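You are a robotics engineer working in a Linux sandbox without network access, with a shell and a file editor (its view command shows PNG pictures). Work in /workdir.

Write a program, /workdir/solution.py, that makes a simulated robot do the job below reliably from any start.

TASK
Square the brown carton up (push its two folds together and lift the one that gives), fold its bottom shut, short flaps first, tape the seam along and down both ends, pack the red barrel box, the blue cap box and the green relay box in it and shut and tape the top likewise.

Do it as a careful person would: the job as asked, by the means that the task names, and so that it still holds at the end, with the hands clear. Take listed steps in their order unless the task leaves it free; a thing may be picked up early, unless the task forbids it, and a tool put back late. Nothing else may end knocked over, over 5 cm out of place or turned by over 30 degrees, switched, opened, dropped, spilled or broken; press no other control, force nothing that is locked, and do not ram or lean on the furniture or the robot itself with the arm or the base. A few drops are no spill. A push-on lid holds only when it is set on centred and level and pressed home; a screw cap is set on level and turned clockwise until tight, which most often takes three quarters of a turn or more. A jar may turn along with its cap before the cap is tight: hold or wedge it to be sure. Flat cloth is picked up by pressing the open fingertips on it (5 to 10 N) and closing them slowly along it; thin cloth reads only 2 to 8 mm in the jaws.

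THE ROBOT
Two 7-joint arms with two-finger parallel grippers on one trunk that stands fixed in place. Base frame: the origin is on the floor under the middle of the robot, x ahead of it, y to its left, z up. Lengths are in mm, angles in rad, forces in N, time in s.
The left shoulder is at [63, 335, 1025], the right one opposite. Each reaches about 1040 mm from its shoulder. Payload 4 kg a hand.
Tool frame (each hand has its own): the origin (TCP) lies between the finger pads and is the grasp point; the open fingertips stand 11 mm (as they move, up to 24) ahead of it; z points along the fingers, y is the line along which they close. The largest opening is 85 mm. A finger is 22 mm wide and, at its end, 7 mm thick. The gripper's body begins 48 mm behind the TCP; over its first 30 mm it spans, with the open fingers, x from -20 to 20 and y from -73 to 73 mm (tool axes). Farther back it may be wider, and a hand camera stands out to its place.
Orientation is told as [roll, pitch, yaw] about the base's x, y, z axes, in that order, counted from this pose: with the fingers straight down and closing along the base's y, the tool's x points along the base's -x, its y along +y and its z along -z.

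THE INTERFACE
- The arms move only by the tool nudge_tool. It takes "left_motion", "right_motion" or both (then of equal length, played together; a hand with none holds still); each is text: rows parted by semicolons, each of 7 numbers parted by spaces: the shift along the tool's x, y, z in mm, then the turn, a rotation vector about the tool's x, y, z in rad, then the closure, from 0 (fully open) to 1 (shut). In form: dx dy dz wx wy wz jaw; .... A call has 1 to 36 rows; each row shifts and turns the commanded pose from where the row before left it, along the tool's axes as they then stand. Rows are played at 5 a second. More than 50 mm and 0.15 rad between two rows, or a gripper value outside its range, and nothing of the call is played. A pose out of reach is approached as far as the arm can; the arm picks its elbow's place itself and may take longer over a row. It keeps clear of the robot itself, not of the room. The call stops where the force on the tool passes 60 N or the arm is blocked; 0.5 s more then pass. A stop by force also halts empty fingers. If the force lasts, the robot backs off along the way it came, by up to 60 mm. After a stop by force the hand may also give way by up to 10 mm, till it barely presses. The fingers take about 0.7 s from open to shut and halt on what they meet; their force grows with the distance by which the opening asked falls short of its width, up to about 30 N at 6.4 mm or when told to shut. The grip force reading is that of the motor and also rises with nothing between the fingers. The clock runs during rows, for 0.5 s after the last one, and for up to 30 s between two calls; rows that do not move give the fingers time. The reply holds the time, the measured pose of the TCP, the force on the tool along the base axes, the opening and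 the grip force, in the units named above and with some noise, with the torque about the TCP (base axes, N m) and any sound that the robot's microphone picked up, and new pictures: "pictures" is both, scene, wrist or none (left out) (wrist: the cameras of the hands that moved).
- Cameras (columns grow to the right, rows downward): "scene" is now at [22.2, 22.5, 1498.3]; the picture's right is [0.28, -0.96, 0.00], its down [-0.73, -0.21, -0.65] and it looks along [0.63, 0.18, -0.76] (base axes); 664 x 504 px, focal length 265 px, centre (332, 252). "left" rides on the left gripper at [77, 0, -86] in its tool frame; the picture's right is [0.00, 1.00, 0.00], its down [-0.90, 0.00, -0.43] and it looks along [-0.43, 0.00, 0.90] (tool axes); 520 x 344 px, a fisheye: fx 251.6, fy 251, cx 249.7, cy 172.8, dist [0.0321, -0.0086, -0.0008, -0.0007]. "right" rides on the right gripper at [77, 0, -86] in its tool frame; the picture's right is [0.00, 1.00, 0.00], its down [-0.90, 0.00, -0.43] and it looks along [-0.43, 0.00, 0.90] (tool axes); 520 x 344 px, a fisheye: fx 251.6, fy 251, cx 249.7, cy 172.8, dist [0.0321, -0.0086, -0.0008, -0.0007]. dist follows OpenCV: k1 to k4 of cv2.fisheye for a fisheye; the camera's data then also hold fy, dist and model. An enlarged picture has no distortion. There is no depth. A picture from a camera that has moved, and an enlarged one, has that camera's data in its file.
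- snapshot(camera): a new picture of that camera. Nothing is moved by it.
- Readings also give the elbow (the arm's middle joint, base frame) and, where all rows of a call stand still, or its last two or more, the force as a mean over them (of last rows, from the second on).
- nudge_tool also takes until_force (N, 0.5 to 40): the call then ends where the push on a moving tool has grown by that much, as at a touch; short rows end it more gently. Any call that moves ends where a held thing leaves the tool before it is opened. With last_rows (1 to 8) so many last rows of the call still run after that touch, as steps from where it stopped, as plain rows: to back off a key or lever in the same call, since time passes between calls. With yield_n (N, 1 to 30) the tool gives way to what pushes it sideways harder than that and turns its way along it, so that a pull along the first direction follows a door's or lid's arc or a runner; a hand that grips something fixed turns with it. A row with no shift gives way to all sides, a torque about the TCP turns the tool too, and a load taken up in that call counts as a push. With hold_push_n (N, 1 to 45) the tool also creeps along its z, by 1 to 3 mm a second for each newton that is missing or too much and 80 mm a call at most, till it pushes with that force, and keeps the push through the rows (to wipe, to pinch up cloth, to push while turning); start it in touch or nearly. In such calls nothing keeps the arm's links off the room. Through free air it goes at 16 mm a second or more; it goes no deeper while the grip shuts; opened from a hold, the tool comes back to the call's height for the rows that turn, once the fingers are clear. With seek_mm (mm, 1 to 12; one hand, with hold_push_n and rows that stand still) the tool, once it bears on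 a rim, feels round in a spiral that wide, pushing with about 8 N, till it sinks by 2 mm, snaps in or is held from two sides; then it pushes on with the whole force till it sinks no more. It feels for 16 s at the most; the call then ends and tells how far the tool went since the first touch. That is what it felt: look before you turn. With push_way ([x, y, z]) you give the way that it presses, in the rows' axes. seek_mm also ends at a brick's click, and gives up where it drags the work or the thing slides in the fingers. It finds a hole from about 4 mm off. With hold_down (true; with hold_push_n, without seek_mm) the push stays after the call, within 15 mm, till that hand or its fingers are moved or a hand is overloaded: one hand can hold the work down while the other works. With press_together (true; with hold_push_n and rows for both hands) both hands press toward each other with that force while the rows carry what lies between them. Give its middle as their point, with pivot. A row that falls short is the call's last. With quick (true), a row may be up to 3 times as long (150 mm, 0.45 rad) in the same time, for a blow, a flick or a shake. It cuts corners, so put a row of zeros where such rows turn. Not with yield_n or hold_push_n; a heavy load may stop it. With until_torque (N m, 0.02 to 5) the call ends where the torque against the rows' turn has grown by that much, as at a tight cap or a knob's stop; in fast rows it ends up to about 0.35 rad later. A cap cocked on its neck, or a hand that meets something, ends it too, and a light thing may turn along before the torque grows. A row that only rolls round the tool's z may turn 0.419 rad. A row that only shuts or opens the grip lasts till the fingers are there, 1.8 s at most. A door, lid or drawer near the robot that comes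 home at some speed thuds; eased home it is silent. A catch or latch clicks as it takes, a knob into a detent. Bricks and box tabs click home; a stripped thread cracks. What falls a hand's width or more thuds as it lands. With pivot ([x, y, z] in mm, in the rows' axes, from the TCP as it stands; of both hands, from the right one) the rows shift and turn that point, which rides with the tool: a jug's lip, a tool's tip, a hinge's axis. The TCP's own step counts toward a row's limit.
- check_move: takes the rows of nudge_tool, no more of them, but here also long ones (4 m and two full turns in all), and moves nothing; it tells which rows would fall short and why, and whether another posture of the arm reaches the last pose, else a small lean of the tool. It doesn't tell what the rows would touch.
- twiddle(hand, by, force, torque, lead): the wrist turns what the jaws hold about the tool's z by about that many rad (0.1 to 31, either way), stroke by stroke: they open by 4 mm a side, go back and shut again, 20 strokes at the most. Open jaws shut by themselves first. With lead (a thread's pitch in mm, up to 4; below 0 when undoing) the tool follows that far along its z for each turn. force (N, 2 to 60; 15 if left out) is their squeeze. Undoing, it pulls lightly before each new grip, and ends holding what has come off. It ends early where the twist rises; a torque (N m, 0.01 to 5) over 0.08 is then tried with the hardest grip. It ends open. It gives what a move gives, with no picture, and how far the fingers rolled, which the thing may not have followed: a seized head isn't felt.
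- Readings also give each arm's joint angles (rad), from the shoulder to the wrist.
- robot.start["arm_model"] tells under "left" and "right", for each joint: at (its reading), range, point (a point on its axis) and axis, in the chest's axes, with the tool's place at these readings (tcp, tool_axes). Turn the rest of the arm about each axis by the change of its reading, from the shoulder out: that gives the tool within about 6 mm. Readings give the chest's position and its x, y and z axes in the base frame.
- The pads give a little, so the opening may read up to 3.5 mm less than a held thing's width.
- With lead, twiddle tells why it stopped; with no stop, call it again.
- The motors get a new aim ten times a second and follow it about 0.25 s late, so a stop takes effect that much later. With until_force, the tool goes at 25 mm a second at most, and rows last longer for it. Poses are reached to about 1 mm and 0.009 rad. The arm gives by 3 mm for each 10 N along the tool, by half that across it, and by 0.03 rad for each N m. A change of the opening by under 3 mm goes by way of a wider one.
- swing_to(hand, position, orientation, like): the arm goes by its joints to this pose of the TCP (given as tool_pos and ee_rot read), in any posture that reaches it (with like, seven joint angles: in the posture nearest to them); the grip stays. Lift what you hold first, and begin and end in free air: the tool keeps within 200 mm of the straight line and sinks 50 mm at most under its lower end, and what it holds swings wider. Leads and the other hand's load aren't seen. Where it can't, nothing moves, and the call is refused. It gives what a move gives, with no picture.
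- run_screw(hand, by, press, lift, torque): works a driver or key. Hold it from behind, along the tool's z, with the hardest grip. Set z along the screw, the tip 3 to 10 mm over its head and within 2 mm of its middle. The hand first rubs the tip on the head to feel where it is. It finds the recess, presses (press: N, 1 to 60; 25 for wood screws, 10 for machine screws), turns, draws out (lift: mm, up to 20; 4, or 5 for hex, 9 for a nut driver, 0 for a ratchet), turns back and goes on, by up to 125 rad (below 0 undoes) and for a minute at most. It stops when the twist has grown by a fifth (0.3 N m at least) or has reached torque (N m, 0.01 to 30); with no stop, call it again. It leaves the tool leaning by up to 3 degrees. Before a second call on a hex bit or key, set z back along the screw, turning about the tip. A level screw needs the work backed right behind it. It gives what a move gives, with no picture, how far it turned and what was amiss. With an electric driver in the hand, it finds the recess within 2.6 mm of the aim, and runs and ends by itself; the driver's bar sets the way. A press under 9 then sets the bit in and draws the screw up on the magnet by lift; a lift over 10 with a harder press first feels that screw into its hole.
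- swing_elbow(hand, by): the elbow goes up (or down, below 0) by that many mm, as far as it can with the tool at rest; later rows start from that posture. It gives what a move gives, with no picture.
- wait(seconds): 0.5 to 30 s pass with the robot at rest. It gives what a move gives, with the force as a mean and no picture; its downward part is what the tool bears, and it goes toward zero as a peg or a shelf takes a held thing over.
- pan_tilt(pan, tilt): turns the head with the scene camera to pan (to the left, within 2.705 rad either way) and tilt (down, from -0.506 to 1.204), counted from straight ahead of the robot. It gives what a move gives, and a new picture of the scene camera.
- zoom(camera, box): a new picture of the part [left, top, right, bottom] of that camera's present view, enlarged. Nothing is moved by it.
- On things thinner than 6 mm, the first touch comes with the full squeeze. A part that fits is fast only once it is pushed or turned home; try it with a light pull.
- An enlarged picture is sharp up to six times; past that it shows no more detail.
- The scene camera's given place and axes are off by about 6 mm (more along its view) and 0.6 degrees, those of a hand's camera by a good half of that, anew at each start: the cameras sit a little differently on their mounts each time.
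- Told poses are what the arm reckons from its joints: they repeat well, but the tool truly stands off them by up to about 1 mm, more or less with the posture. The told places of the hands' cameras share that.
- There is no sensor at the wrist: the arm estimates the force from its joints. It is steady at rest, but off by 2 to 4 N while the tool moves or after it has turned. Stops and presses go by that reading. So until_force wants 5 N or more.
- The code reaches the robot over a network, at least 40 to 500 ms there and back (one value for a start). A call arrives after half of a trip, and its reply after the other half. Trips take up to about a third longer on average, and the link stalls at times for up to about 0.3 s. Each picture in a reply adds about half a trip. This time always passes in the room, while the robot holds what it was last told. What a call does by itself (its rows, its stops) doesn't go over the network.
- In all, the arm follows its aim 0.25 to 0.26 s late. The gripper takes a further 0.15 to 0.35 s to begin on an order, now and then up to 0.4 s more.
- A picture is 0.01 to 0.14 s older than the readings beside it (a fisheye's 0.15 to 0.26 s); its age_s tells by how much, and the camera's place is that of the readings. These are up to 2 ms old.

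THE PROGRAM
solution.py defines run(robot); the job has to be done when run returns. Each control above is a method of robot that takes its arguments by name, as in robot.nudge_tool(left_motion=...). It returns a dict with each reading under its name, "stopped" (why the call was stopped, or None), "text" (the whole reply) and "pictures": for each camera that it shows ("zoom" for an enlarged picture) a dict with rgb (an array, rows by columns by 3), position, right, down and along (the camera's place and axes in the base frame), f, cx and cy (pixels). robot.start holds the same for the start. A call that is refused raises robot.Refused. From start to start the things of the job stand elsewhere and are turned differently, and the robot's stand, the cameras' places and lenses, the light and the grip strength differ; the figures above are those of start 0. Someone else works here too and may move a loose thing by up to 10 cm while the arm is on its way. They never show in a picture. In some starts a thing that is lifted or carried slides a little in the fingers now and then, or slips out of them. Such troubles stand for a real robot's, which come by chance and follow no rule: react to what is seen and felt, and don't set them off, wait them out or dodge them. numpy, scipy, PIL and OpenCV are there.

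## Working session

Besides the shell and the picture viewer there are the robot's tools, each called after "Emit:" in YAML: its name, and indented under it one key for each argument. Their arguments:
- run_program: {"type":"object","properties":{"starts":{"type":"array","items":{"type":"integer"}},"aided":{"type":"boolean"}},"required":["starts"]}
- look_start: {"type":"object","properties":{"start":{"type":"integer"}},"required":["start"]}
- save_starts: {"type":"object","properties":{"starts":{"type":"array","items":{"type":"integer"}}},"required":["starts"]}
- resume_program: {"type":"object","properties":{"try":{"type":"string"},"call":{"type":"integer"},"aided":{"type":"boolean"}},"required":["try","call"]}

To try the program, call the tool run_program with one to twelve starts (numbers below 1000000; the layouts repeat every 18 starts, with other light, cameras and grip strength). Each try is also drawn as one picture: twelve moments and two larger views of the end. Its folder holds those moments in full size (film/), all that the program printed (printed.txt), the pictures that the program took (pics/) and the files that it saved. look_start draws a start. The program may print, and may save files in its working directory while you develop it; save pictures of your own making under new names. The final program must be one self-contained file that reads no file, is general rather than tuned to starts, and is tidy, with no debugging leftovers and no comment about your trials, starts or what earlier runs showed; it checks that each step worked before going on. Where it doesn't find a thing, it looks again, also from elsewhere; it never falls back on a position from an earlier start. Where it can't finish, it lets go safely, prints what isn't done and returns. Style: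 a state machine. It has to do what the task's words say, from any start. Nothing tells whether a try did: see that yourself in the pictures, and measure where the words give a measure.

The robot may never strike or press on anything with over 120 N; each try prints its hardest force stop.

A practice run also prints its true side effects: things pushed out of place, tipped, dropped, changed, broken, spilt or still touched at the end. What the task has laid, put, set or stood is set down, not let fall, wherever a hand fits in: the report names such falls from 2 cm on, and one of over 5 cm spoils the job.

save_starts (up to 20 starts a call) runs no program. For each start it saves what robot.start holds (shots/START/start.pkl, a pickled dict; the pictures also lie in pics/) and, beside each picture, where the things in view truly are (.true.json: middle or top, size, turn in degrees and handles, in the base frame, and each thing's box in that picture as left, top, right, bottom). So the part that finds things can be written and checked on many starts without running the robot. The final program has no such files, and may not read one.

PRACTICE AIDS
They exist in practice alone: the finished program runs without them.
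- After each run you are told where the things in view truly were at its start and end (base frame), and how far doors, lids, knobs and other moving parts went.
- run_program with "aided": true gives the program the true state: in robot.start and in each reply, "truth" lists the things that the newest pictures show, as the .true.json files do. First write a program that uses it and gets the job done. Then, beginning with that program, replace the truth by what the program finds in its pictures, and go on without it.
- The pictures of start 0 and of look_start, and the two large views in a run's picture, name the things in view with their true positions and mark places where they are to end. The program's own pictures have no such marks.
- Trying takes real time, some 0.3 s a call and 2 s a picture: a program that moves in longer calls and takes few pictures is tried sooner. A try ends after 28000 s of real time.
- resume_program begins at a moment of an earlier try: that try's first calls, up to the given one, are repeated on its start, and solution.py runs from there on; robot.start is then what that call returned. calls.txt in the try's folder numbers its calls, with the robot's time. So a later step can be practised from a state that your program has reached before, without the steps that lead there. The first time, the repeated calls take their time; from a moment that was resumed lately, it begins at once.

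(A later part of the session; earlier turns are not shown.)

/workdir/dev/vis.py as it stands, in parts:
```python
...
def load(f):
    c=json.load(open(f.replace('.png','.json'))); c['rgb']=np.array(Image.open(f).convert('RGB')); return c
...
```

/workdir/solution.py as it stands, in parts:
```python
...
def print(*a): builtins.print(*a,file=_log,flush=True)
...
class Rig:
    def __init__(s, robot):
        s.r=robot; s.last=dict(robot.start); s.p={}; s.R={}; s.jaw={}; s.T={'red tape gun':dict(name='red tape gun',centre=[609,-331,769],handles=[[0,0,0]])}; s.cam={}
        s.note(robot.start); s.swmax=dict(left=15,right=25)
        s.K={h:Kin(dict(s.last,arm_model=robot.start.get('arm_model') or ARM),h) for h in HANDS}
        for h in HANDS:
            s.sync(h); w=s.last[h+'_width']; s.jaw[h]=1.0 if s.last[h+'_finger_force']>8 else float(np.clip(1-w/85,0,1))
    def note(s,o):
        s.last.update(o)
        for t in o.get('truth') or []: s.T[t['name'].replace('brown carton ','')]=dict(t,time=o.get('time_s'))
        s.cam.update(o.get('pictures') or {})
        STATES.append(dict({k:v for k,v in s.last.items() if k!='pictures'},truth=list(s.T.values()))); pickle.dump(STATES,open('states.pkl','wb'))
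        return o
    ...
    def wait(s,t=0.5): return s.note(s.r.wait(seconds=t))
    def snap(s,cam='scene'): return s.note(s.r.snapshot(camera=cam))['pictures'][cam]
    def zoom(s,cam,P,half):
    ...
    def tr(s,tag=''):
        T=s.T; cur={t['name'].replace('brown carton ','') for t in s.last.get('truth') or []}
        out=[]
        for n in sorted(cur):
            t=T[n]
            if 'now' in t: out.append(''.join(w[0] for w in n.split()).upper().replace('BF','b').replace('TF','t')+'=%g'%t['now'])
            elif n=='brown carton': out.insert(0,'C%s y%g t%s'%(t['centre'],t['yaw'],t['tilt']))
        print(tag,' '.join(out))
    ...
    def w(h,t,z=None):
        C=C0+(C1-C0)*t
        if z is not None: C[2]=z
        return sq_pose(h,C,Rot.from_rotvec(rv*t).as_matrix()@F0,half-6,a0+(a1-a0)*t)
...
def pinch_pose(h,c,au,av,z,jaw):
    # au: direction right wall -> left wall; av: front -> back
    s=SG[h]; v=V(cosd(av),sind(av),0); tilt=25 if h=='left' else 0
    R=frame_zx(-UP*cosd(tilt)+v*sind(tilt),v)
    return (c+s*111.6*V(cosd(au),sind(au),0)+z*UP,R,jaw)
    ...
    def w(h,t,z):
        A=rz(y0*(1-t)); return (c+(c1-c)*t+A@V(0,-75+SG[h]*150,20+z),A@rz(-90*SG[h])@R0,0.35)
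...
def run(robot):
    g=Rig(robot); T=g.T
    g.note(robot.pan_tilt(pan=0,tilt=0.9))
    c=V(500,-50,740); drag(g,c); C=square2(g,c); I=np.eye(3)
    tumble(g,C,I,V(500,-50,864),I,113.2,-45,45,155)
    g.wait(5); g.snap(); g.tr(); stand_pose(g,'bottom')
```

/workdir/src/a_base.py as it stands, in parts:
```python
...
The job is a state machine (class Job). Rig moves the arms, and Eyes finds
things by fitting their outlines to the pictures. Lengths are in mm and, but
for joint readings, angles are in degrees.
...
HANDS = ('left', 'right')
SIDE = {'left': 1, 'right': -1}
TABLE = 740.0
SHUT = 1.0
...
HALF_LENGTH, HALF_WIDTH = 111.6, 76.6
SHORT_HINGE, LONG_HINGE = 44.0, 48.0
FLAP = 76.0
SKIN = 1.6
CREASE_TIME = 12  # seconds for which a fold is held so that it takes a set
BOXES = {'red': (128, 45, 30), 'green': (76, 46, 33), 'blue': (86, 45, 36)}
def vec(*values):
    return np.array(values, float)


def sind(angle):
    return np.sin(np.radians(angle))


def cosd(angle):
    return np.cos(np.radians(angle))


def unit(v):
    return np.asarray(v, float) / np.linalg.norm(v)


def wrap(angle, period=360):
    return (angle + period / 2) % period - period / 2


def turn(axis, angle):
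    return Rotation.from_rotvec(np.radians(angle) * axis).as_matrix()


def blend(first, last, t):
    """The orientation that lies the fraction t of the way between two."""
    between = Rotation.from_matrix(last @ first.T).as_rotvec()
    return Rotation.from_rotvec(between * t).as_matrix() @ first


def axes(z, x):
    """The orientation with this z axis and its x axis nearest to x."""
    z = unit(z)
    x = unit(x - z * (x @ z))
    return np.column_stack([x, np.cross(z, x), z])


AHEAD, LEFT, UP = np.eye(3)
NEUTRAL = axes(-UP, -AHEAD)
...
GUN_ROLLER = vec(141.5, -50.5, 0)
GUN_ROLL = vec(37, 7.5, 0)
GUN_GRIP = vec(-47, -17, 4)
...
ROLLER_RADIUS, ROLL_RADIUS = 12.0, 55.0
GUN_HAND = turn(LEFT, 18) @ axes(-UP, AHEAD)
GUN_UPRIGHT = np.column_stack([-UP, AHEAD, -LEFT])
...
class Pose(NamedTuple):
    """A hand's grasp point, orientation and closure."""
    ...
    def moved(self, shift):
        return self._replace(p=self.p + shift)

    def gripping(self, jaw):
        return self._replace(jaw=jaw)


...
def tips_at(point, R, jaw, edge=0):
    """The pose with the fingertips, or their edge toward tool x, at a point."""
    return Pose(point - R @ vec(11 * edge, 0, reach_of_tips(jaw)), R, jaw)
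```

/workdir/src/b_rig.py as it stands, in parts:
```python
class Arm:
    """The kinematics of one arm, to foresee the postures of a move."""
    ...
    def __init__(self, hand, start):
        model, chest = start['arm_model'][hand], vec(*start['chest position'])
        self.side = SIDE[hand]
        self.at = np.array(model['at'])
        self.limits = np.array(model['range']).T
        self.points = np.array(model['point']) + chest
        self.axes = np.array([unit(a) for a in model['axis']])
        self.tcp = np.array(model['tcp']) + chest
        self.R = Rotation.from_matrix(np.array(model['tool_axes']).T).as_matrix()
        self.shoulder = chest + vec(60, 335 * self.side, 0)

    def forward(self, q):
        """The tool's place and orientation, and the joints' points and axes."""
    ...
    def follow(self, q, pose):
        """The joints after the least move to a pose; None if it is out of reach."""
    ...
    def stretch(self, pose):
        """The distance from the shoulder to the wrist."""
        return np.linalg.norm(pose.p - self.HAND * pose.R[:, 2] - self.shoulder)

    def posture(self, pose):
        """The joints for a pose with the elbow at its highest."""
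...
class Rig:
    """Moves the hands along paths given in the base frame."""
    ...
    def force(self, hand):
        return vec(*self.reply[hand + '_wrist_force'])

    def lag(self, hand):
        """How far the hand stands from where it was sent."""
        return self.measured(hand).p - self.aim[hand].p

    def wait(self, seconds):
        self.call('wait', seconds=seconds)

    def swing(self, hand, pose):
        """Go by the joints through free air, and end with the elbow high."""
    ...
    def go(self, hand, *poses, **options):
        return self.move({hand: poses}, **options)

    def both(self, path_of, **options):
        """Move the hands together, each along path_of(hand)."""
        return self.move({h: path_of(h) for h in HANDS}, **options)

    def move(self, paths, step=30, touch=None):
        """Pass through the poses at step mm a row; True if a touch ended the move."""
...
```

View /workdir/pics/o.png

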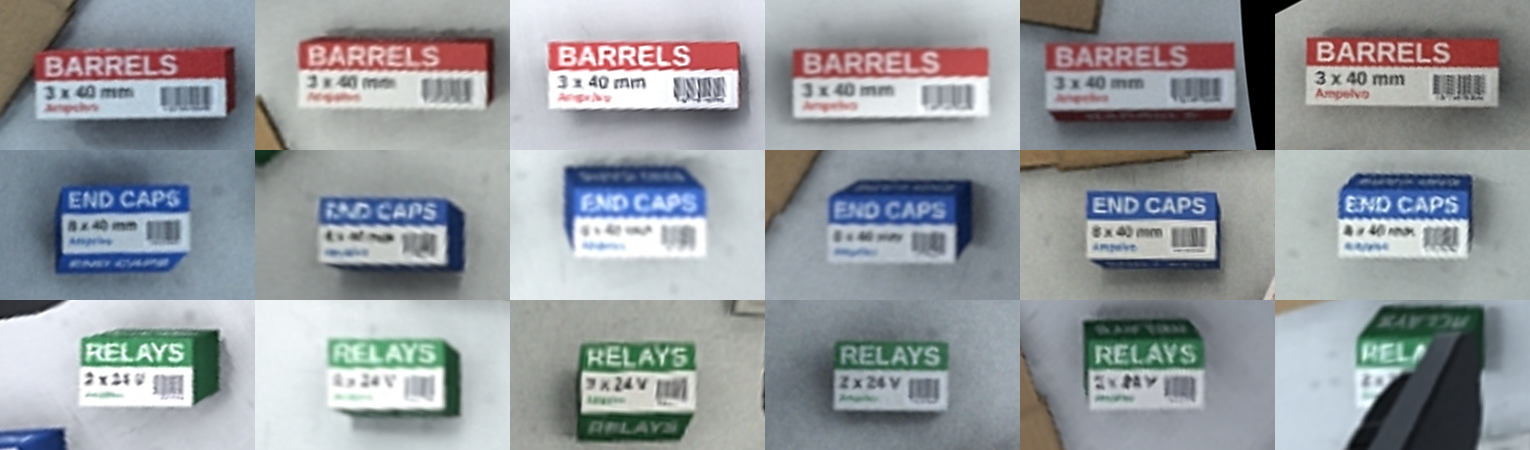

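```bash
cd /workdir
cat > src/d_job.py <<'EOF'


def squeeze_pose(hand, centre, frame, half, roll, slant=48):
    """Both fingertips on the wall that lies half from the centre, on the hand's side."""
    inward, back = -SIDE[hand] * LEFT, turn(LEFT, roll) @ UP
    R = frame @ axes(inward * cosd(slant) - back * sind(slant), -back)
    return tips_at(centre - frame @ inward * half, R, .18, edge=-1)


def fold_pose(hinge, inward, angle, radius, lean, gap=0):
    """Shut fingertips on the outside of a flap that is folded by the angle."""
    along = UP * cosd(angle) + inward * sind(angle)
    normal = UP * sind(angle) - inward * cosd(angle)
    R = axes(inward * sind(lean) - UP * cosd(lean), -inward)
    return tips_at(hinge + radius * along + normal * (SKIN + gap + 11 * abs(cosd(angle + lean))), R, SHUT)


def gun_pose(roller, gun):
    """The hand that holds the gun so turned with its roller at this place."""
    return Pose(roller + gun @ (GUN_GRIP - GUN_ROLLER), gun @ GUN_HAND, SHUT)


class Job:
    """The state machine: each state does one step and names the next."""

    def __init__(self, robot):
        self.rig = Rig(robot)
        self.eyes = Eyes(self.rig)
        self.carton = None
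        self.packed = []

    def park(self, *hands):
        for hand in hands or HANDS:
            self.rise(hand, 260)
            self.rig.swing(hand, Pose(vec(430, 330 * SIDE[hand], TABLE + 300), axes(-UP, AHEAD), 0))

    def rise(self, hand, height):
        aim = self.rig.aim[hand]
        if aim.p[2] < TABLE + height - 5:
            self.rig.go(hand, aim.moved(UP * (TABLE + height - aim.p[2])))

    def survey(self):
        self.park()
        self.edge = self.eyes.table_edge()
        self.carton = self.eyes.carton(Carton('flat', vec(0, 0, TABLE), 90))
        self.gun = self.eyes.gun()
        self.spot = vec(max(self.edge + 135, 490), self.gun[0][1] + 378, TABLE)
        self.tape_spot = vec(self.edge + 135, self.spot[1], TABLE)
        self.tape_yaw = np.clip((500 - self.tape_spot[0]) / 5.5, 0, 30)
        return self.lay_out

    def lay_out(self):
        """Slide the flat carton to where both hands have room at its folds."""
        rig, flat = self.rig, self.carton

        def pose(hand, t, height):
            frame = turn(UP, (flat.yaw - 90) * (1 - t))
            middle = flat.place + (self.spot - flat.place) * t
            tip = middle + frame @ vec(0, 150 * SIDE[hand] - 75, height - SIDE[hand])
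            return tips_at(tip, frame @ axes(-UP, SIDE[hand] * LEFT), .35)

        for hand in HANDS:
            rig.swing(hand, pose(hand, 0, 160))
        rig.both(lambda h: [pose(h, 0, 25)])
        rig.both(lambda h: [pose(h, 0, 4)], step=5)
        rig.both(lambda h: [pose(h, t, 4) for t in np.linspace(0, 1, 6)], step=12)
        rig.both(lambda h: [pose(h, 1, 100)])
        self.carton = self.eyes.carton(Carton('flat', self.spot, 90))
        return self.square

    def square(self):
        """Push the folds together, lift the one that gives, and take the tube between the hands."""
        rig, place = self.rig, self.carton.place
        frame = turn(UP, self.carton.yaw - 90)

        def at_fold(hand, angle, push=0):
            if hand == 'right':
                tip = vec(-12, push - 110 - 150 * cosd(angle) - 3.2 * sind(angle),
                          150 * sind(angle) - 4.2 - np.clip(angle - 40, 0, 22))
                return tips_at(place + frame @ tip, frame @ axes(-UP, -LEFT), .35, edge=-1)
            lean = np.interp(angle, (45, 60, 75, 88), (0, 5, 15, 28))
            tip = vec(0, 110 + 3.2 * sind(angle) - push, 1 + 22 * sind(lean))
            return tips_at(place + frame @ tip, frame @ turn(AHEAD, -lean) @ axes(-UP, LEFT), .35, edge=-1)

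        centre = place + HALF_WIDTH * UP
        side = squeeze_pose('left', centre, frame, HALF_LENGTH + SKIN, -45)

        def on_wall(angle, gap=1):
            return side.moved(frame @ (turn(AHEAD, 90 - angle) @ vec(0, gap, 48) - 48 * UP))

        for hand in HANDS:
            rig.swing(hand, at_fold(hand, 2, -9).moved(100 * UP))
        rig.both(lambda h: [at_fold(h, 2, -9)], step=15)
        rig.both(lambda h: [at_fold(h, 2, 20).moved(-1.5 * UP)], step=5)
        arc = ((6, 20), (12, 16), (20, 10), (30, 5), (45, 2), (60, 0), (75, 0), (88, 0))
        rig.both(lambda h: [at_fold(h, *point) for point in arc], step=8)
        rig.wait(CREASE_TIME)
        # Half open, the tube stands by itself while the left hand moves up its wall.
        rig.both(lambda h: [at_fold(h, angle) for angle in (75, 60, 46)], step=8)
        rig.go('left', at_fold('left', 46, -8).moved(15 * UP), at_fold('left', 46, -8).moved(170 * UP))
        self.eyes.note('half')
        rig.swing('left', on_wall(46, 30).moved(130 * UP))
        rig.go('left', on_wall(46, 30), on_wall(46), step=12)
        angles = (53, 60, 68, 75, 82, 88)
        rig.move({'left': [on_wall(a) for a in angles], 'right': [at_fold('right', a) for a in angles]}, step=8)
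        self.eyes.note('again')
        rig.go('right', squeeze_pose('right', centre + 35 * UP, frame, HALF_LENGTH + SKIN + 1, 0, 70),
               squeeze_pose('right', centre, frame, HALF_LENGTH + SKIN, -45), step=10)
        self.eyes.note('squeeze')
        self.tumble(Carton('lying', place, self.carton.yaw), Carton('inverted', self.spot, 90), -45)
        return self.true_up

    def tumble(self, first, last, roll):
        """Squeeze the carton between the hands, give it a quarter turn and set it down."""
        rig, half = self.rig, first.extent()[1]

        def pose(hand, t, lift, gap):
            frame = turn(UP, first.heading() * (1 - t))
            height = first.extent() @ vec(sind(90 * t), 0, cosd(90 * t))
            centre = first.place + (last.place - first.place) * t + UP * (height + lift)
            return squeeze_pose(hand, centre, frame, half + gap, roll * (1 - 2 * t))

        rig.both(lambda h: [pose(h, 0, 0, -6)], step=5)
        self.eyes.note('squeezed')
        rig.both(lambda h: [pose(h, t, 12, -6) for t in np.linspace(0, 1, 16)], step=15)
        self.eyes.note('turned')
        rig.both(lambda h: [pose(h, 1, -1, -6)], step=3)
        rig.both(lambda h: [pose(h, 1, 0, 25)], step=5)
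        frame = np.eye(3)
        rig.both(lambda h: [squeeze_pose(h, last.place + 230 * UP, frame, half + 60, 0)])
        self.carton = last

    def true_up(self):
        """Pinch both short flaps and shear the tube past square, so that it stays square."""
        rig = self.rig
        self.park()
        seen = self.eyes.carton(self.carton._replace(shear=25))
        goal = Carton('inverted', self.spot, 90)

        def pose(hand, carton, height, jaw):
            across = carton.frame() @ carton.across()
            lean = 25 if hand == 'left' else 0
            point = carton.point(SIDE[hand] * HALF_LENGTH, 0, SHORT_HINGE + 62 + height)
            return Pose(point, axes(across * sind(lean) - UP * cosd(lean), across), jaw)

        def shape(first, last):
            rig.both(lambda h: [pose(h, first.toward(last, t), 2, SHUT) for t in np.linspace(0, 1, 9)], step=12)

        for hand in HANDS:
            rig.swing(hand, pose(hand, seen, 100, .25))
        rig.both(lambda h: [pose(h, seen, 0, .25)], step=15)
        rig.both(lambda h: [pose(h, seen, 0, SHUT)])
        self.eyes.note('pinched')
        past = goal._replace(yaw=90 - 20, shear=-46)
        shape(seen, past)
        rig.wait(CREASE_TIME)
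        self.eyes.note('past')
        shape(past, goal)
        rig.both(lambda h: [pose(h, goal, 0, SHUT), pose(h, goal, 0, .5)])
        rig.both(lambda h: [pose(h, goal, 70, .5)])
        self.eyes.note('square')
        self.carton = goal
        return self.fold_short

    def fold_pair(self, across, hinge_height, end, radius, lean, press=0):
        """Fold the two flaps that stand to the left and the right toward each other."""
        rig, carton = self.rig, self.carton
        left = turn(UP, carton.heading()) @ LEFT

        def pose(hand, angle, gap=0):
            hinge = carton.point(0, 0, hinge_height) + SIDE[hand] * across * left
            return fold_pose(hinge, -SIDE[hand] * left, angle, radius, lean, gap)

        for hand in HANDS:
            rig.swing(hand, pose(hand, 0, 45).moved(110 * UP))
        rig.both(lambda h: [pose(h, 0, 45)])
        rig.both(lambda h: [pose(h, a, -press * a / end) for a in np.linspace(0, end, 14)], step=12)
        self.eyes.note('folded')
        rig.wait(CREASE_TIME)
        rig.both(lambda h: [pose(h, a) for a in np.linspace(end, end / 2, 7)] + [pose(h, end / 2).moved(150 * UP)])
        self.eyes.note('released')

    def fold_short(self):
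        self.fold_pair(HALF_LENGTH, SHORT_HINGE, 131 if self.packed else 153, 48, 3)
        return self.turn_to_tape

    def turn_by_flaps(self, last):
        """Pinch both long flaps and turn the carton on the table."""
        rig, first = self.rig, self.carton

        def pose(hand, t, back, jaw, spread):
            carton, side = first.toward(last, t), SIDE[hand]
            flap = carton.frame() @ turn(AHEAD, -side * spread)
            hinge = carton.point(70 * side, HALF_WIDTH * side, LONG_HINGE)
            return Pose(hinge + flap @ UP * (62 + back), flap @ axes(-UP, AHEAD), jaw)

        for hand in HANDS:
            rig.swing(hand, pose(hand, 0, 100, .25, first.spread))
        rig.both(lambda h: [pose(h, 0, 0, .25, first.spread)], step=15)
        rig.both(lambda h: [pose(h, 0, 0, SHUT, first.spread)])
        self.eyes.note('pinched')
        rig.both(lambda h: [pose(h, t, 2, SHUT, first.spread) for t in np.linspace(0, 1, 13)], step=15)
        if last.spread != first.spread:
            bent = first.spread + 2 * (last.spread - first.spread)
            rig.both(lambda h: [pose(h, 1, 0, SHUT, a) for a in np.linspace(first.spread, bent, 6)])
            rig.wait(CREASE_TIME)
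            self.eyes.note('bent')
            rig.both(lambda h: [pose(h, 1, 0, SHUT, a) for a in np.linspace(bent, last.spread, 4)])
        rig.both(lambda h: [pose(h, 1, 0, SHUT, last.spread), pose(h, 1, 0, .5, last.spread)])
        rig.both(lambda h: [pose(h, 1, 80, .5, last.spread)])
        self.eyes.note('turned')
        self.carton = last

    def turn_to_tape(self):
        self.turn_by_flaps(self.carton._replace(place=self.tape_spot, yaw=self.tape_yaw))
        return self.fold_long

    def fold_long(self):
        self.fold_pair(HALF_WIDTH, LONG_HINGE, 90, 45, 30, press=5)
        return self.take_gun

    def gun_raising(self):
        """The hand's way from the lying to the upright gun; the roller rests on the table."""
        centre, yaw = self.gun
        lying = turn(UP, yaw)
        grip, path = centre + lying @ GUN_GRIP, []
        for t in np.linspace(0, 1, 21):
            gun = blend(lying, GUN_UPRIGHT, t)
            roller = grip + gun @ (GUN_ROLLER - GUN_GRIP) + 70 * t * LEFT
            roller[2] = (TABLE - 1 + 27 * gun[2, 2] + ROLLER_RADIUS * np.sqrt(1 - min(1, gun[2, 2] ** 2))
                         + 150 * max(0, t - .7) + 3 * (t == 0))
            path.append(gun_pose(roller, gun))
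        return path

    def take_gun(self):
        rig = self.rig
        self.park()
        self.gun = self.eyes.gun(self.gun)
        path = self.gun_raising()
        grasp = path[0].gripping(.4)
        rig.swing('right', grasp.moved(130 * UP))
        rig.go('right', grasp, step=15)
        rig.go('right', path[0])
        rig.held['right'] = 22
        rig.go('right', *path, step=12)
        return self.tape

    def tape(self):
        rig = self.rig
        carton = self.carton = self.eyes.carton(self.carton)
        frame = carton.frame()
        wall = HALF_LENGTH + SKIN + ROLLER_RADIUS

        def top(x, y, z):
            return carton.point(x, y, LONG_HINGE + SKIN + z)

        def roll(x, z, lean, y=0):
            return gun_pose(top(x, y, z), frame @ turn(LEFT, lean) @ GUN_UPRIGHT)

        both_flaps = tips_at(top(-65, 0, -10), frame @ axes(vec(.35, -.35, -.87), vec(-1, 1, 0)), 0, edge=1)
        far_half = tips_at(top(50, 25, -10), frame @ axes(vec(0, -.57, -.82), LEFT), 0, edge=1)
        rig.swing('left', both_flaps.moved(140 * UP))
        rig.go('left', both_flaps.moved(70 * UP))
        rig.go('left', both_flaps, step=8)
        self.eyes.note('held')
        rig.go('right', roll(wall + 25, -40, 10, -150), roll(wall + 15, -38, 45), step=15)
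        rig.go('right', roll(wall - 8, -52, 45), step=4)
        self.eyes.note('far')
        rig.go('right', roll(wall - 13, 2, 45), step=4)
        self.eyes.note('far top')
        rig.go('right', roll(wall + 2, 0, 40), roll(wall + 2, 12, 15), roll(118, 18, 0), roll(103, 18, -8), step=6)
        rig.go('right', roll(103, 6, -8), roll(10, 6, -8), step=6)
        self.eyes.note('half')
        rig.go('right', roll(10, 11, -8))
        rig.go('left', both_flaps.moved(40 * UP), both_flaps.moved(frame @ vec(0, 110, 50)), step=15)
        rig.go('right', roll(10, 6, -8), roll(-60, 6, -8), step=6)
        rig.go('left', far_half.moved(frame @ vec(0, 40, 45)), far_half.moved(20 * UP), far_half, step=12)
        rig.go('right', roll(-104, 6, -8), step=6)
        self.eyes.note('near top')
        rig.go('right', roll(-106, 17, -8), roll(-120, 15, -50), roll(-wall - 4, 5, -72), roll(-wall - 4, -6, -72), step=6)
        rig.go('right', roll(9 - wall, -13, -72), roll(13 - wall, -48, -72), step=4)
        self.eyes.note('near')
        rig.heard.clear()
        for lean in (-50, -45, -41, -37, -33):
            rig.go('right', roll(6 - wall, -54, lean))
            if 'snap' in rig.heard:
                break
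        self.eyes.note(f'cut {lean}')
        rig.go('right', roll(-wall - 30, -50, lean), roll(-wall - 30, -40, -20, -140), step=15)
        rig.go('left', far_half.moved(100 * UP), step=15)
        return self.lay_gun_down

    def lay_gun_down(self):
        rig, path = self.rig, self.gun_raising()[::-1]
        rig.go('right', *path, step=12)
        rig.held['right'] = None
        rig.go('right', path[-1].gripping(.4))
        rig.go('right', path[-1].gripping(.4).moved(120 * UP))
        self.park()
        self.carton = self.eyes.carton(self.carton)
        self.eyes.show(self.carton.point(0, 0, 40))
        return None if self.packed else self.turn_over

    def turn_over(self):
        rig, first = self.rig, self.carton
        frame, (_, half, height) = turn(UP, first.heading()), first.extent()
        for hand in HANDS:
            rig.swing(hand, squeeze_pose(hand, first.place + 230 * UP, frame, half + 60, 0))
        rig.both(lambda h: [squeeze_pose(h, first.place + height * UP, frame, half + gap, 45) for gap in (45, 15)])
        self.tumble(first, Carton('on end' if first.stance == 'inverted' else 'upright', self.spot, 0), 45)
        self.carton = self.eyes.carton(self.carton)
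        return self.turn_to_pack if self.carton.stance == 'upright' else self.turn_over

    def turn_to_pack(self):
        self.turn_by_flaps(Carton('upright', self.spot, 90, spread=20))
        return self.pack

    def pack(self):
        rig = self.rig
        self.park()
        self.carton = self.eyes.carton(self.carton)
        name, side = (('red', -1), ('green', 1), ('blue', 0))[len(self.packed)]
        place, yaw = self.eyes.box(name)
        length, width, height = BOXES[name]
        hand = turn(LEFT, -10) @ axes(-UP, AHEAD)
        grasp = Pose(place + UP * 30, turn(UP, wrap(yaw, 180)) @ hand, .1)
        rig.swing('left', grasp.moved(130 * UP))
        rig.go('left', grasp, step=15)
        grasp = grasp.gripping(SHUT)
        rig.go('left', grasp)
        self.eyes.note('grasped')
        rig.held['left'] = width
        frame = turn(UP, self.carton.heading())

        def inside(y, z, jaw):
            return Pose(self.carton.place + frame @ vec(0, y * side, 37.2 + z), frame @ hand, jaw)

        rig.go('left', grasp.moved(60 * UP), inside(0, 185, SHUT).moved(200 * LEFT), inside(0, 185, SHUT), step=20)
        rig.go('left', inside(0, 10, SHUT), inside(33, 8, SHUT), step=10)
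        self.eyes.note('in')
        rig.go('left', inside(33, -2, SHUT), step=3)
        self.eyes.note('down')
        rig.held['left'] = None
        rig.go('left', inside(33, -1, .33))
        if side:
            rig.go('left', inside(33, 35, .33), inside(-33, 35, .33), inside(-33, 2, .33), inside(14, 2, .33), inside(0, 2, .33), step=8)
            self.eyes.note('pushed')
        rig.go('left', inside(0, 200, .33), step=20)
        self.packed.append(name)
        if len(self.packed) == len(BOXES):
            self.park()
            self.eyes.show(self.carton.point(0, 0, 40))
            self.carton = self.eyes.carton(self.carton)
            return self.fold_short
        return self.pack

    def run(self, state):
        while state:
            self.eyes.state(self, state)
            state = state()
EOF
cat > src/c_model.py <<'EOF'


class Carton(NamedTuple):
    """Where the carton is and what shape it has."""
    stance: str  # flat, lying, inverted (bottom up), on end or upright
    place: np.ndarray  # on the table, under its middle; if flat, that of its lowest long wall
    yaw: float  # the direction of its long walls
    shear: float = 0
    spread: float = 0  # how far the upper long flaps lean outward

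    def heading(self):
        """How far it is turned from standing square to the robot."""
        return wrap(self.yaw, 90)

    def extent(self):
        """Its half sizes ahead, to the left and downward."""
        length, width, tube = HALF_LENGTH + SKIN, HALF_WIDTH + SKIN, LONG_HINGE + FLAP
        return vec(*{'lying': (tube, length, width), 'inverted': (length, width, tube),
                     'on end': (LONG_HINGE + SKIN, width, length),
                     'upright': (length, width, LONG_HINGE + SKIN)}[self.stance])

    def frame(self):
        return turn(UP, self.yaw)

    def across(self):
        return vec(sind(self.shear), cosd(self.shear), 0)

    def point(self, x, y, z):
        """A point given along, across and up from the middle of the standing tube."""
        return self.place + self.frame() @ vec(x, y, z + self.extent()[2])

    def toward(self, other, t):
        return Carton(self.stance, *(a + (b - a) * t for a, b in zip(self[1:], other[1:])))
EOF
cat > dev/stub.py <<'EOF'


import builtins, pickle
_log=open('log.txt','w')
def log(*a): builtins.print(*a,file=_log,flush=True)
np.set_printoptions(precision=1,suppress=True,linewidth=200)
_call=Rig.call; TRUTH={}; NC=[0]; SAVED=[]
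def call(s,control,**kw):
    o=_call(s,control,**kw); NC[0]+=1
    for t in o.get('truth') or []: TRUTH[t['name'].replace('brown carton ','')]=t
    if o.get('stopped'): log('  STOP',o['stopped'][:60])
    return o
Rig.call=call
I=lambda v:','.join('%.0f'%x for x in v)
class Eyes:
    def __init__(s,rig): s.rig=rig; s.fake=getattr(rig.robot,'LAYOUT',None); s.panned=False
    def look(s):
        if s.fake: TRUTH.update(s.fake); return
        if not s.panned: s.rig.call('pan_tilt',pan=0,tilt=.9); s.panned=True
        else: s.rig.call('snapshot',camera='scene')
    def table_edge(s): s.look(); return TRUTH['red tape gun']['centre'][0]-214
    def gun(s,prior=None): s.look(); t=TRUTH['red tape gun']; log('gun',t['centre'],t['yaw']); return vec(*t['centre']),t['yaw']
    def box(s,n):
        t=[t for k,t in TRUTH.items() if k.startswith(n) and k.endswith('box')][0]; return vec(*t['centre'][:2],TABLE),t['yaw']
    def carton(s,c):
        if s.fake and c.place[0]: return c
        s.look(); T=TRUTH; cur={t['name'].replace('brown carton ','') for t in s.rig.reply.get('truth') or []}
        if c.stance=='flat': t=T['brown carton']; r=c._replace(place=vec(*t['centre'][:2],TABLE),yaw=t['yaw']+180)
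        elif c.stance=='on end': return c
        else:
            e='bottom' if c.stance=='inverted' else 'top'; pv={n:vec(*T[f'{n} {e} flap']['pivot']) for n in('front','back','left','right') if f'{n} {e} flap' in cur}
            m=(pv['front']+pv['back'])/2; m[2]=TABLE; v=pv['front']-pv['back']; u=pv.get('left',pv.get('right'))
            yaw=c.yaw if u is None else c.yaw+wrap(np.degrees(np.arctan2(*(u-m)[1::-1]))-c.yaw,180)
            r=c._replace(place=m,yaw=yaw,shear=wrap(yaw+90-np.degrees(np.arctan2(v[1],v[0])),180))
        log('seen',r.stance,r.place-c.place,'yaw %.1f shear %.1f'%(r.yaw,r.shear)); return r
    def show(s,P,half=70):
        if s.fake: return
        c=s.rig.call('snapshot',camera='scene')['pictures']['scene']; d=P-c['position']; z=d@c['along']; u,v=c['cx']+c['f']*(d@c['right'])/z,c['cy']+c['f']*(d@c['down'])/z
        s.rig.call('zoom',camera='scene',box=[u-half,v-half*.76,u+half,v+half*.76])
    def note(s,tag):
        if s.fake: return
        s.look(); g=s.rig; out=[]
        for t in sorted(g.reply.get('truth') or [],key=lambda t:t['name']):
            n=t['name'].replace('brown carton ','')
            if 'now' in t and abs(t['now'])>2.5 and n not in('right wall','back wall'): out.append(''.join(w[0] for w in n.split()).upper().replace('BF','b').replace('TF','t')+'=%.0f'%t['now'])
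            elif n=='brown carton': out.insert(0,'C%s y%g t%s'%(I(t['centre']),t['yaw'],t['tilt']))
        log(' ',tag,*['%s e%s F%s w%.0f |'%(h[0],I(g.lag(h)),I(g.force(h)),g.width(h)) for h in HANDS],*out,*g.heard); g.heard.clear()
    def state(s,job,state):
        log('==',state.__name__,'call',NC[0],'t=%.0f'%s.rig.reply['time_s']); s.rig.robot.state=state.__name__
        SAVED.append((NC[0],state.__name__,{k:(tuple(v) if k=='carton' and v else pickle.loads(pickle.dumps(v))) for k,v in vars(job).items() if k not in('rig','eyes')},{h:s.rig.aim[h].jaw for h in HANDS})); pickle.dump(SAVED,open('saved.pkl','wb'))
EOF
cat > dev/main.py <<'EOF'


def run(robot):
    job=Job(robot); state=job.survey
    if RESUME:
        n,name,d,jaw=pickle.loads(RESUME); NC[0]=n; vars(job).update(d); job.carton=Carton(*job.carton); state=getattr(job,name)
        for h in HANDS: job.rig.aim[h]=job.rig.aim[h].gripping(jaw[h])
    job.run(state)
EOF
cat > dev/build.sh <<'EOF'
#!/bin/bash
# build.sh [RUN STATE [nth]] : development build, optionally resuming at a saved state
cd /workdir; cat src/a_base.py src/b_rig.py src/c_model.py dev/stub.py src/d_job.py dev/main.py > solution.py
python3 - "$@" <<'PY'
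import sys,glob,pickle
r=None
if len(sys.argv)>2:
    d=glob.glob('runs/%s*'%sys.argv[1])[0]; S=[s for s in pickle.load(open(d+'/saved.pkl','rb')) if s[1]==sys.argv[2]][int(sys.argv[3]) if len(sys.argv)>3 else 0]; r=pickle.dumps(S); print(d,'call',S[0])
open('solution.py','a').write('RESUME=%r\n'%r)
PY
EOF
chmod +x dev/build.sh
cat > dev/sim.py <<'EOF'
"""offline kinematic run of the job on all layouts: python3 dev/sim.py [layouts]"""
import sys,os,pickle,json,glob,traceback,numpy as np
os.chdir('/tmp'); W='/workdir/'
ns={}
for f in ('src/a_base.py','src/b_rig.py','src/c_model.py','dev/stub.py','src/d_job.py'): exec(compile(open(W+f).read(),W+f,'exec'),ns)
globals().update({k:v for k,v in ns.items() if not k.startswith('__')})
def layout(s):
    T={}
    for f in glob.glob(W+f'shots/{s}/pics/*.true.json'):
        d=json.load(open(f)); d=d if isinstance(d,list) else d.get('things',d)
        for t in d: T[t['name']]=t
    T.setdefault('brown carton',dict(centre=[500,50,742],yaw=-90))
    g={0:(609,-331),1:(509,-331),8:(509,-331),15:(609,-381),16:(559,-381)}.get(s)
    if g: T['red tape gun']=dict(centre=[*g,769],yaw=10)
    T.setdefault('leaflet',dict(centre=[T['red tape gun']['centre'][0]+285,-60,873],yaw=-85))
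    return T
BODY=np.array([(0,0,10,15),(0,45,-50,28),(0,-45,-50,28),(82,0,-100,22),(-42,0,-104,20),(0,0,-130,42),(0,0,-220,42),(0,0,-309,48)],float)
class Fake:
    class Refused(Exception): pass
    def __init__(s,n):
        s.o=pickle.load(open(W+f'shots/{n}/start.pkl','rb')); s.start=dict(s.o); s.LAYOUT=layout(n); s.A={h:Arm(h,s.o) for h in HANDS}
        s.q={h:np.array(s.o[h+'_joint angles']) for h in HANDS}; s.P={h:Pose(np.array(s.o[h+'_tool_pos']),Rotation.from_euler('xyz',s.o[h+'_ee_rot']).as_matrix()@NEUTRAL,0) for h in HANDS}; s.m={}; s.state=''; s.ne=0
    def out(s):
        for h in HANDS: s.o[h+'_tool_pos']=list(s.P[h].p); s.o[h+'_ee_rot']=list(Rotation.from_matrix(s.P[h].R@NEUTRAL).as_euler('xyz')); s.o[h+'_joint angles']=list(s.q[h])
        return dict(s.o,stopped=None,text='heard: snap',time_s=0)
    def rec(s,k,v):
        if v<s.m.get(k,(1e9,))[0]: s.m[k]=(v,s.state)
    def check(s):
        B={}; T=s.LAYOUT; g=np.array(T['red tape gun']['centre'])
        for h in HANDS:
            p,R,P,_=s.A[h].forward(s.q[h]); B[h]=np.vstack([np.c_[p+BODY[:,:3]@R.T,BODY[:,3]],np.c_[np.linspace(P[5],P[3],6),np.full(6,48)]])
            s.rec('j6'+h[0],s.q[h][5]*100); s.rec('far',733-s.A[h].stretch(Pose(p,R,0))); s.rec('near',s.A[h].stretch(Pose(p,R,0))-243)
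            s.rec('table',(B[h][3:,2]-B[h][3:,3]-TABLE).min())
        s.rec('gap',(np.linalg.norm(B['left'][:,None,:3]-B['right'][:,:3],axis=2)-B['left'][:,None,3]-B['right'][:,3]).min())
        s.rec('wall',(g[1]+916-B['left'][:,1]-B['left'][:,3]).min()); A=np.vstack(list(B.values()))
        if s.job.rig.held['right']: G=R@GUN_HAND.T; A=np.vstack([A,np.r_[p+G@(GUN_ROLL-GUN_GRIP),58],np.r_[p+G@(vec(-145,-17,0)-GUN_GRIP),15]]); s.rec('handle_x',A[-1,0])
        L=(A[:,:3]-T['leaflet']['centre'])@turn(UP,T['leaflet']['yaw']+90); u=np.clip((L[:,0]+97)*.451+(L[:,2]+133)*.892,0,297)
        s.rec('leaf',(np.linalg.norm(L-np.c_[u*.451-97,np.clip(L[:,1],-210,210),u*.892-133],axis=1)-A[:,3]).min())
    def nudge_tool(s,**kw):
        rows={h:[np.array(r.split(),float) for r in kw[h+'_motion'].split(';')] for h in HANDS if h+'_motion' in kw}
        for i in range(len(list(rows.values())[0])):
            for h in rows:
                r=rows[h][i]; p,R,_=s.P[h]; assert np.linalg.norm(r[:3])<=50 and np.linalg.norm(r[3:6])<=.15
                s.P[h]=Pose(p+R@r[:3],R@Rotation.from_rotvec(r[3:6]).as_matrix(),0); s.q[h]=s.A[h].follow(s.q[h],s.P[h])
            s.check()
        return s.out()
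    def swing_to(s,hand,position,orientation,like):
        s.P[hand]=Pose(np.array(position),Rotation.from_euler('xyz',orientation).as_matrix()@NEUTRAL,0); q=s.A[hand].follow(np.array(like),s.P[hand]); assert q is not None,'swing'
        for x in np.linspace(s.q[hand],q,8): s.q[hand]=x; s.check()
        return s.out()
    def swing_elbow(s,hand,by):
        s.ne+=1; q=s.A[hand].posture(s.P[hand])
        if s.q[hand][5]<0: q[4:]=np.radians(wrap(np.degrees(q[4:])*(1,-1,1)+(180,0,180)))
        q=s.A[hand].follow(.75*q+.25*s.q[hand],s.P[hand])
        if q is not None: s.q[hand]=q
        return s.out()
    def __getattr__(s,n): return lambda **kw: s.out()
def one(n):
    f=Fake(n); TRUTH.clear(); NC[0]=0; job=f.job=Job(f); msg=''
    try: job.run(job.survey)
    except Exception as e: msg='FAIL %s %s line %s'%(f.state,e,[t.lineno for t in traceback.extract_tb(e.__traceback__) if 'd_job' in t.filename][1:])
    lim=dict(j6l=5,j6r=5,far=10,near=10,table=40,gap=25,wall=30,leaf=20,handle_x=60)
    return '%d n%d/%d %s '%(n,NC[0],f.ne,msg)+' '.join('%s=%.0f(%s)'%(k,*v) for k,v in s.m.items() if v[0]<lim[k])
if __name__=='__main__':
    import multiprocessing as mp
    for r in mp.Pool(2).imap(one,[int(a) for a in sys.argv[1:]] or range(18)): print(r,flush=True)
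EOF
time python3 dev/sim.py 3 7 10 2
```

```text
multiprocessing.pool.RemoteTraceback: 
"""
Traceback (most recent call last):
  File "/workdir/dev/sim.py", line 63, in one
    return '%d n%d/%d %s '%(n,NC[0],f.ne,msg)+' '.join('%s=%.0f(%s)'%(k,*v) for k,v in s.m.items() if v[0]<lim[k])
                                                                                       ^
NameError: name 's' is not defined. Did you mean: 'os'?
"""

The above exception was the direct cause of the following exception:

Traceback (most recent call last):
  File "/workdir/dev/sim.py", line 66, in <module>
    for r in mp.Pool(2).imap(one,[int(a) for a in sys.argv[1:]] or range(18)): print(r,flush=True)
             ~~~~~~~~~~~~~~~^^^^^^^^^^^^^^^^^^^^^^^^^^^^^^^^^^^^^^^^^^^^^^^^^
NameError: name 's' is not defined

real	0m1.210s
user	0m1.732s
sys	0m0.099s
```

```bash
cd /workdir && sed -i 's/for k,v in s.m.items()/for k,v in f.m.items()/' dev/sim.py && time python3 dev/sim.py
```

```text
0 n39/2 FAIL true_up swing line [150] 
1 n142/5 FAIL turn_to_pack a pose is out of reach of the right arm line [315, 205] near=-1(tape) j6r=4(square) gap=17(fold_short) leaf=5(tape) handle_x=48(tape)
2 n40/2 FAIL true_up swing line [150] 
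3 n38/2 FAIL true_up swing line [150] 
4 n39/2 FAIL true_up swing line [150] 
5 n38/2 FAIL true_up swing line [150] 
6 n38/2 FAIL true_up swing line [150] 
7 n38/2 FAIL true_up swing line [150] 
8 n142/5 FAIL turn_to_pack a pose is out of reach of the right arm line [315, 205] near=-0(tape) j6r=4(square) gap=17(fold_short) wall=27(survey) leaf=5(tape) handle_x=48(tape)
9 n38/2 FAIL true_up swing line [150] 
10 n38/2 FAIL true_up swing line [150] 
11 n141/5 FAIL turn_to_pack a pose is out of reach of the right arm line [315, 205] near=4(tape) j6r=4(square) gap=17(fold_short)
12 n39/2 FAIL true_up swing line [150] 
13 n39/2 FAIL true_up swing line [150] 
14 n39/2 FAIL true_up swing line [150] 
15 n38/2 FAIL true_up swing line [150] 
16 n39/2 FAIL true_up swing line [150] 
17 n38/2 FAIL true_up swing line [150] 
real	0m9.658s
user	0m17.378s
sys	0m0.185s
```

```bash
cd /workdir && python3 - <<'EOF'
p='src/d_job.py'; s=open(p).read()
s=s.replace("across = carton.frame() @ carton.across()","across = -carton.frame() @ carton.across()")
a=s.index("def fold_pose"); b=s.index("def gun_pose")
s=s[:a]+s[b:]
a=s.index("    def fold_pair"); b=s.index("    def turn_by_flaps")
s=s[:a]+'''    def fold_pair(self, hinge, hand_axes, start, end, radius, press=0):
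        """Fold two facing flaps with shut fingertips.

        hinge and hand_axes are those of the left hand's flap, in the carton's axes;
        the right hand does the same from the opposite side.
        """
        rig, carton = self.rig, self.carton
        inward = -unit(hinge * (1, 1, 0))

        def pose(hand, angle, gap=0):
            mirror = turn(UP, 0 if hand == 'left' else 180)
            along = UP * cosd(angle) + inward * sind(angle)
            normal = UP * sind(angle) - inward * cosd(angle)
            thickness = np.abs(normal @ hand_axes) @ (11, 7, 0)
            tip = hinge + radius * along + (SKIN + thickness + gap) * normal
            return tips_at(carton.point(*mirror @ tip), carton.frame() @ mirror @ hand_axes, SHUT)

        for hand in HANDS:
            rig.swing(hand, pose(hand, start, 40).moved(120 * UP))
        rig.both(lambda h: [pose(h, start, 40)])
        rig.both(lambda h: [pose(h, a, -press * a / end) for a in np.linspace(start, end, 14)], step=12)
        self.eyes.note('folded')
        rig.wait(CREASE_TIME)
        rig.both(lambda h: [pose(h, a) for a in np.linspace(end, end / 2, 7)] + [pose(h, end / 2).moved(120 * UP)])
        self.eyes.note('released')

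    def fold_short(self):
        hinge = vec(HALF_LENGTH, 0, SHORT_HINGE)
        if self.packed:
            self.fold_pair(hinge, axes(vec(-.14, -.2, -1), LEFT), 0, 131, 52)
            return self.fold_long
        self.fold_pair(hinge, axes(vec(-.06, 0, -1), AHEAD), 0, 153, 48)
        return self.turn_to_tape

'''+s[b:]
s=s.replace("self.fold_pair(HALF_WIDTH, LONG_HINGE, 90, 45, 30, press=5)","self.fold_pair(vec(0, HALF_WIDTH, LONG_HINGE), axes(vec(0, -.58, -1), LEFT), -self.carton.spread, 90, 45, press=5)")
s=s.replace("Carton('upright', self.spot, 90, spread=20)","Carton('upright', self.tape_spot, self.tape_yaw, spread=20)")
s=s.replace("""        frame = turn(UP, self.carton.heading())

        def inside""","""        frame = turn(UP, self.carton.yaw - 90)

        def inside""")
open(p,'w').write(s)
EOF
python3 dev/sim.py
```

```text
0 n85/3 FAIL take_gun a pose is out of reach of the right arm line [249] far=9(turn_to_tape) gap=19(fold_short)
1 n233/8 FAIL tape a pose is out of reach of the left arm line [279] j6l=-18(tape) near=-1(tape) j6r=4(square) gap=1(fold_short) leaf=-27(tape) handle_x=48(tape)
2 n86/3 FAIL take_gun a pose is out of reach of the right arm line [249] far=9(turn_to_tape) gap=19(fold_short)
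3 n84/3 FAIL take_gun a pose is out of reach of the right arm line [249] gap=19(fold_short)
4 n85/3 FAIL take_gun a pose is out of reach of the right arm line [249] gap=19(fold_short)
5 n84/3 FAIL take_gun a pose is out of reach of the right arm line [249] gap=19(fold_short)
6 n84/3 FAIL take_gun a pose is out of reach of the right arm line [249] gap=19(fold_short)
7 n84/3 FAIL take_gun a pose is out of reach of the right arm line [249] gap=19(fold_short) wall=7(fold_long)
8 n233/8 FAIL tape a pose is out of reach of the left arm line [279] j6l=-18(tape) near=-0(tape) j6r=4(square) gap=1(fold_short) wall=27(survey) leaf=-27(tape) handle_x=48(tape)
9 n84/3 FAIL take_gun a pose is out of reach of the right arm line [249] gap=19(fold_short)
10 n59/2 FAIL turn_to_tape swing line [219, 202] gap=19(fold_short)
11 n251/8  j6l=-12(tape) far=10(fold_short) near=4(tape) j6r=4(square) gap=1(fold_short) leaf=-4(tape)
12 n85/3 FAIL take_gun a pose is out of reach of the right arm line [249] gap=19(fold_short)
13 n85/3 FAIL take_gun a pose is out of reach of the right arm line [249] gap=19(fold_short)
14 n85/3 FAIL take_gun a pose is out of reach of the right arm line [249] gap=19(fold_short) wall=7(fold_long)
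15 n86/4 FAIL take_gun a pose is out of reach of the right arm line [249] gap=19(fold_short)
16 n85/3 FAIL take_gun a pose is out of reach of the right arm line [249] gap=19(fold_short)
17 n84/3 FAIL take_gun a pose is out of reach of the right arm line [249] gap=19(fold_short)
```

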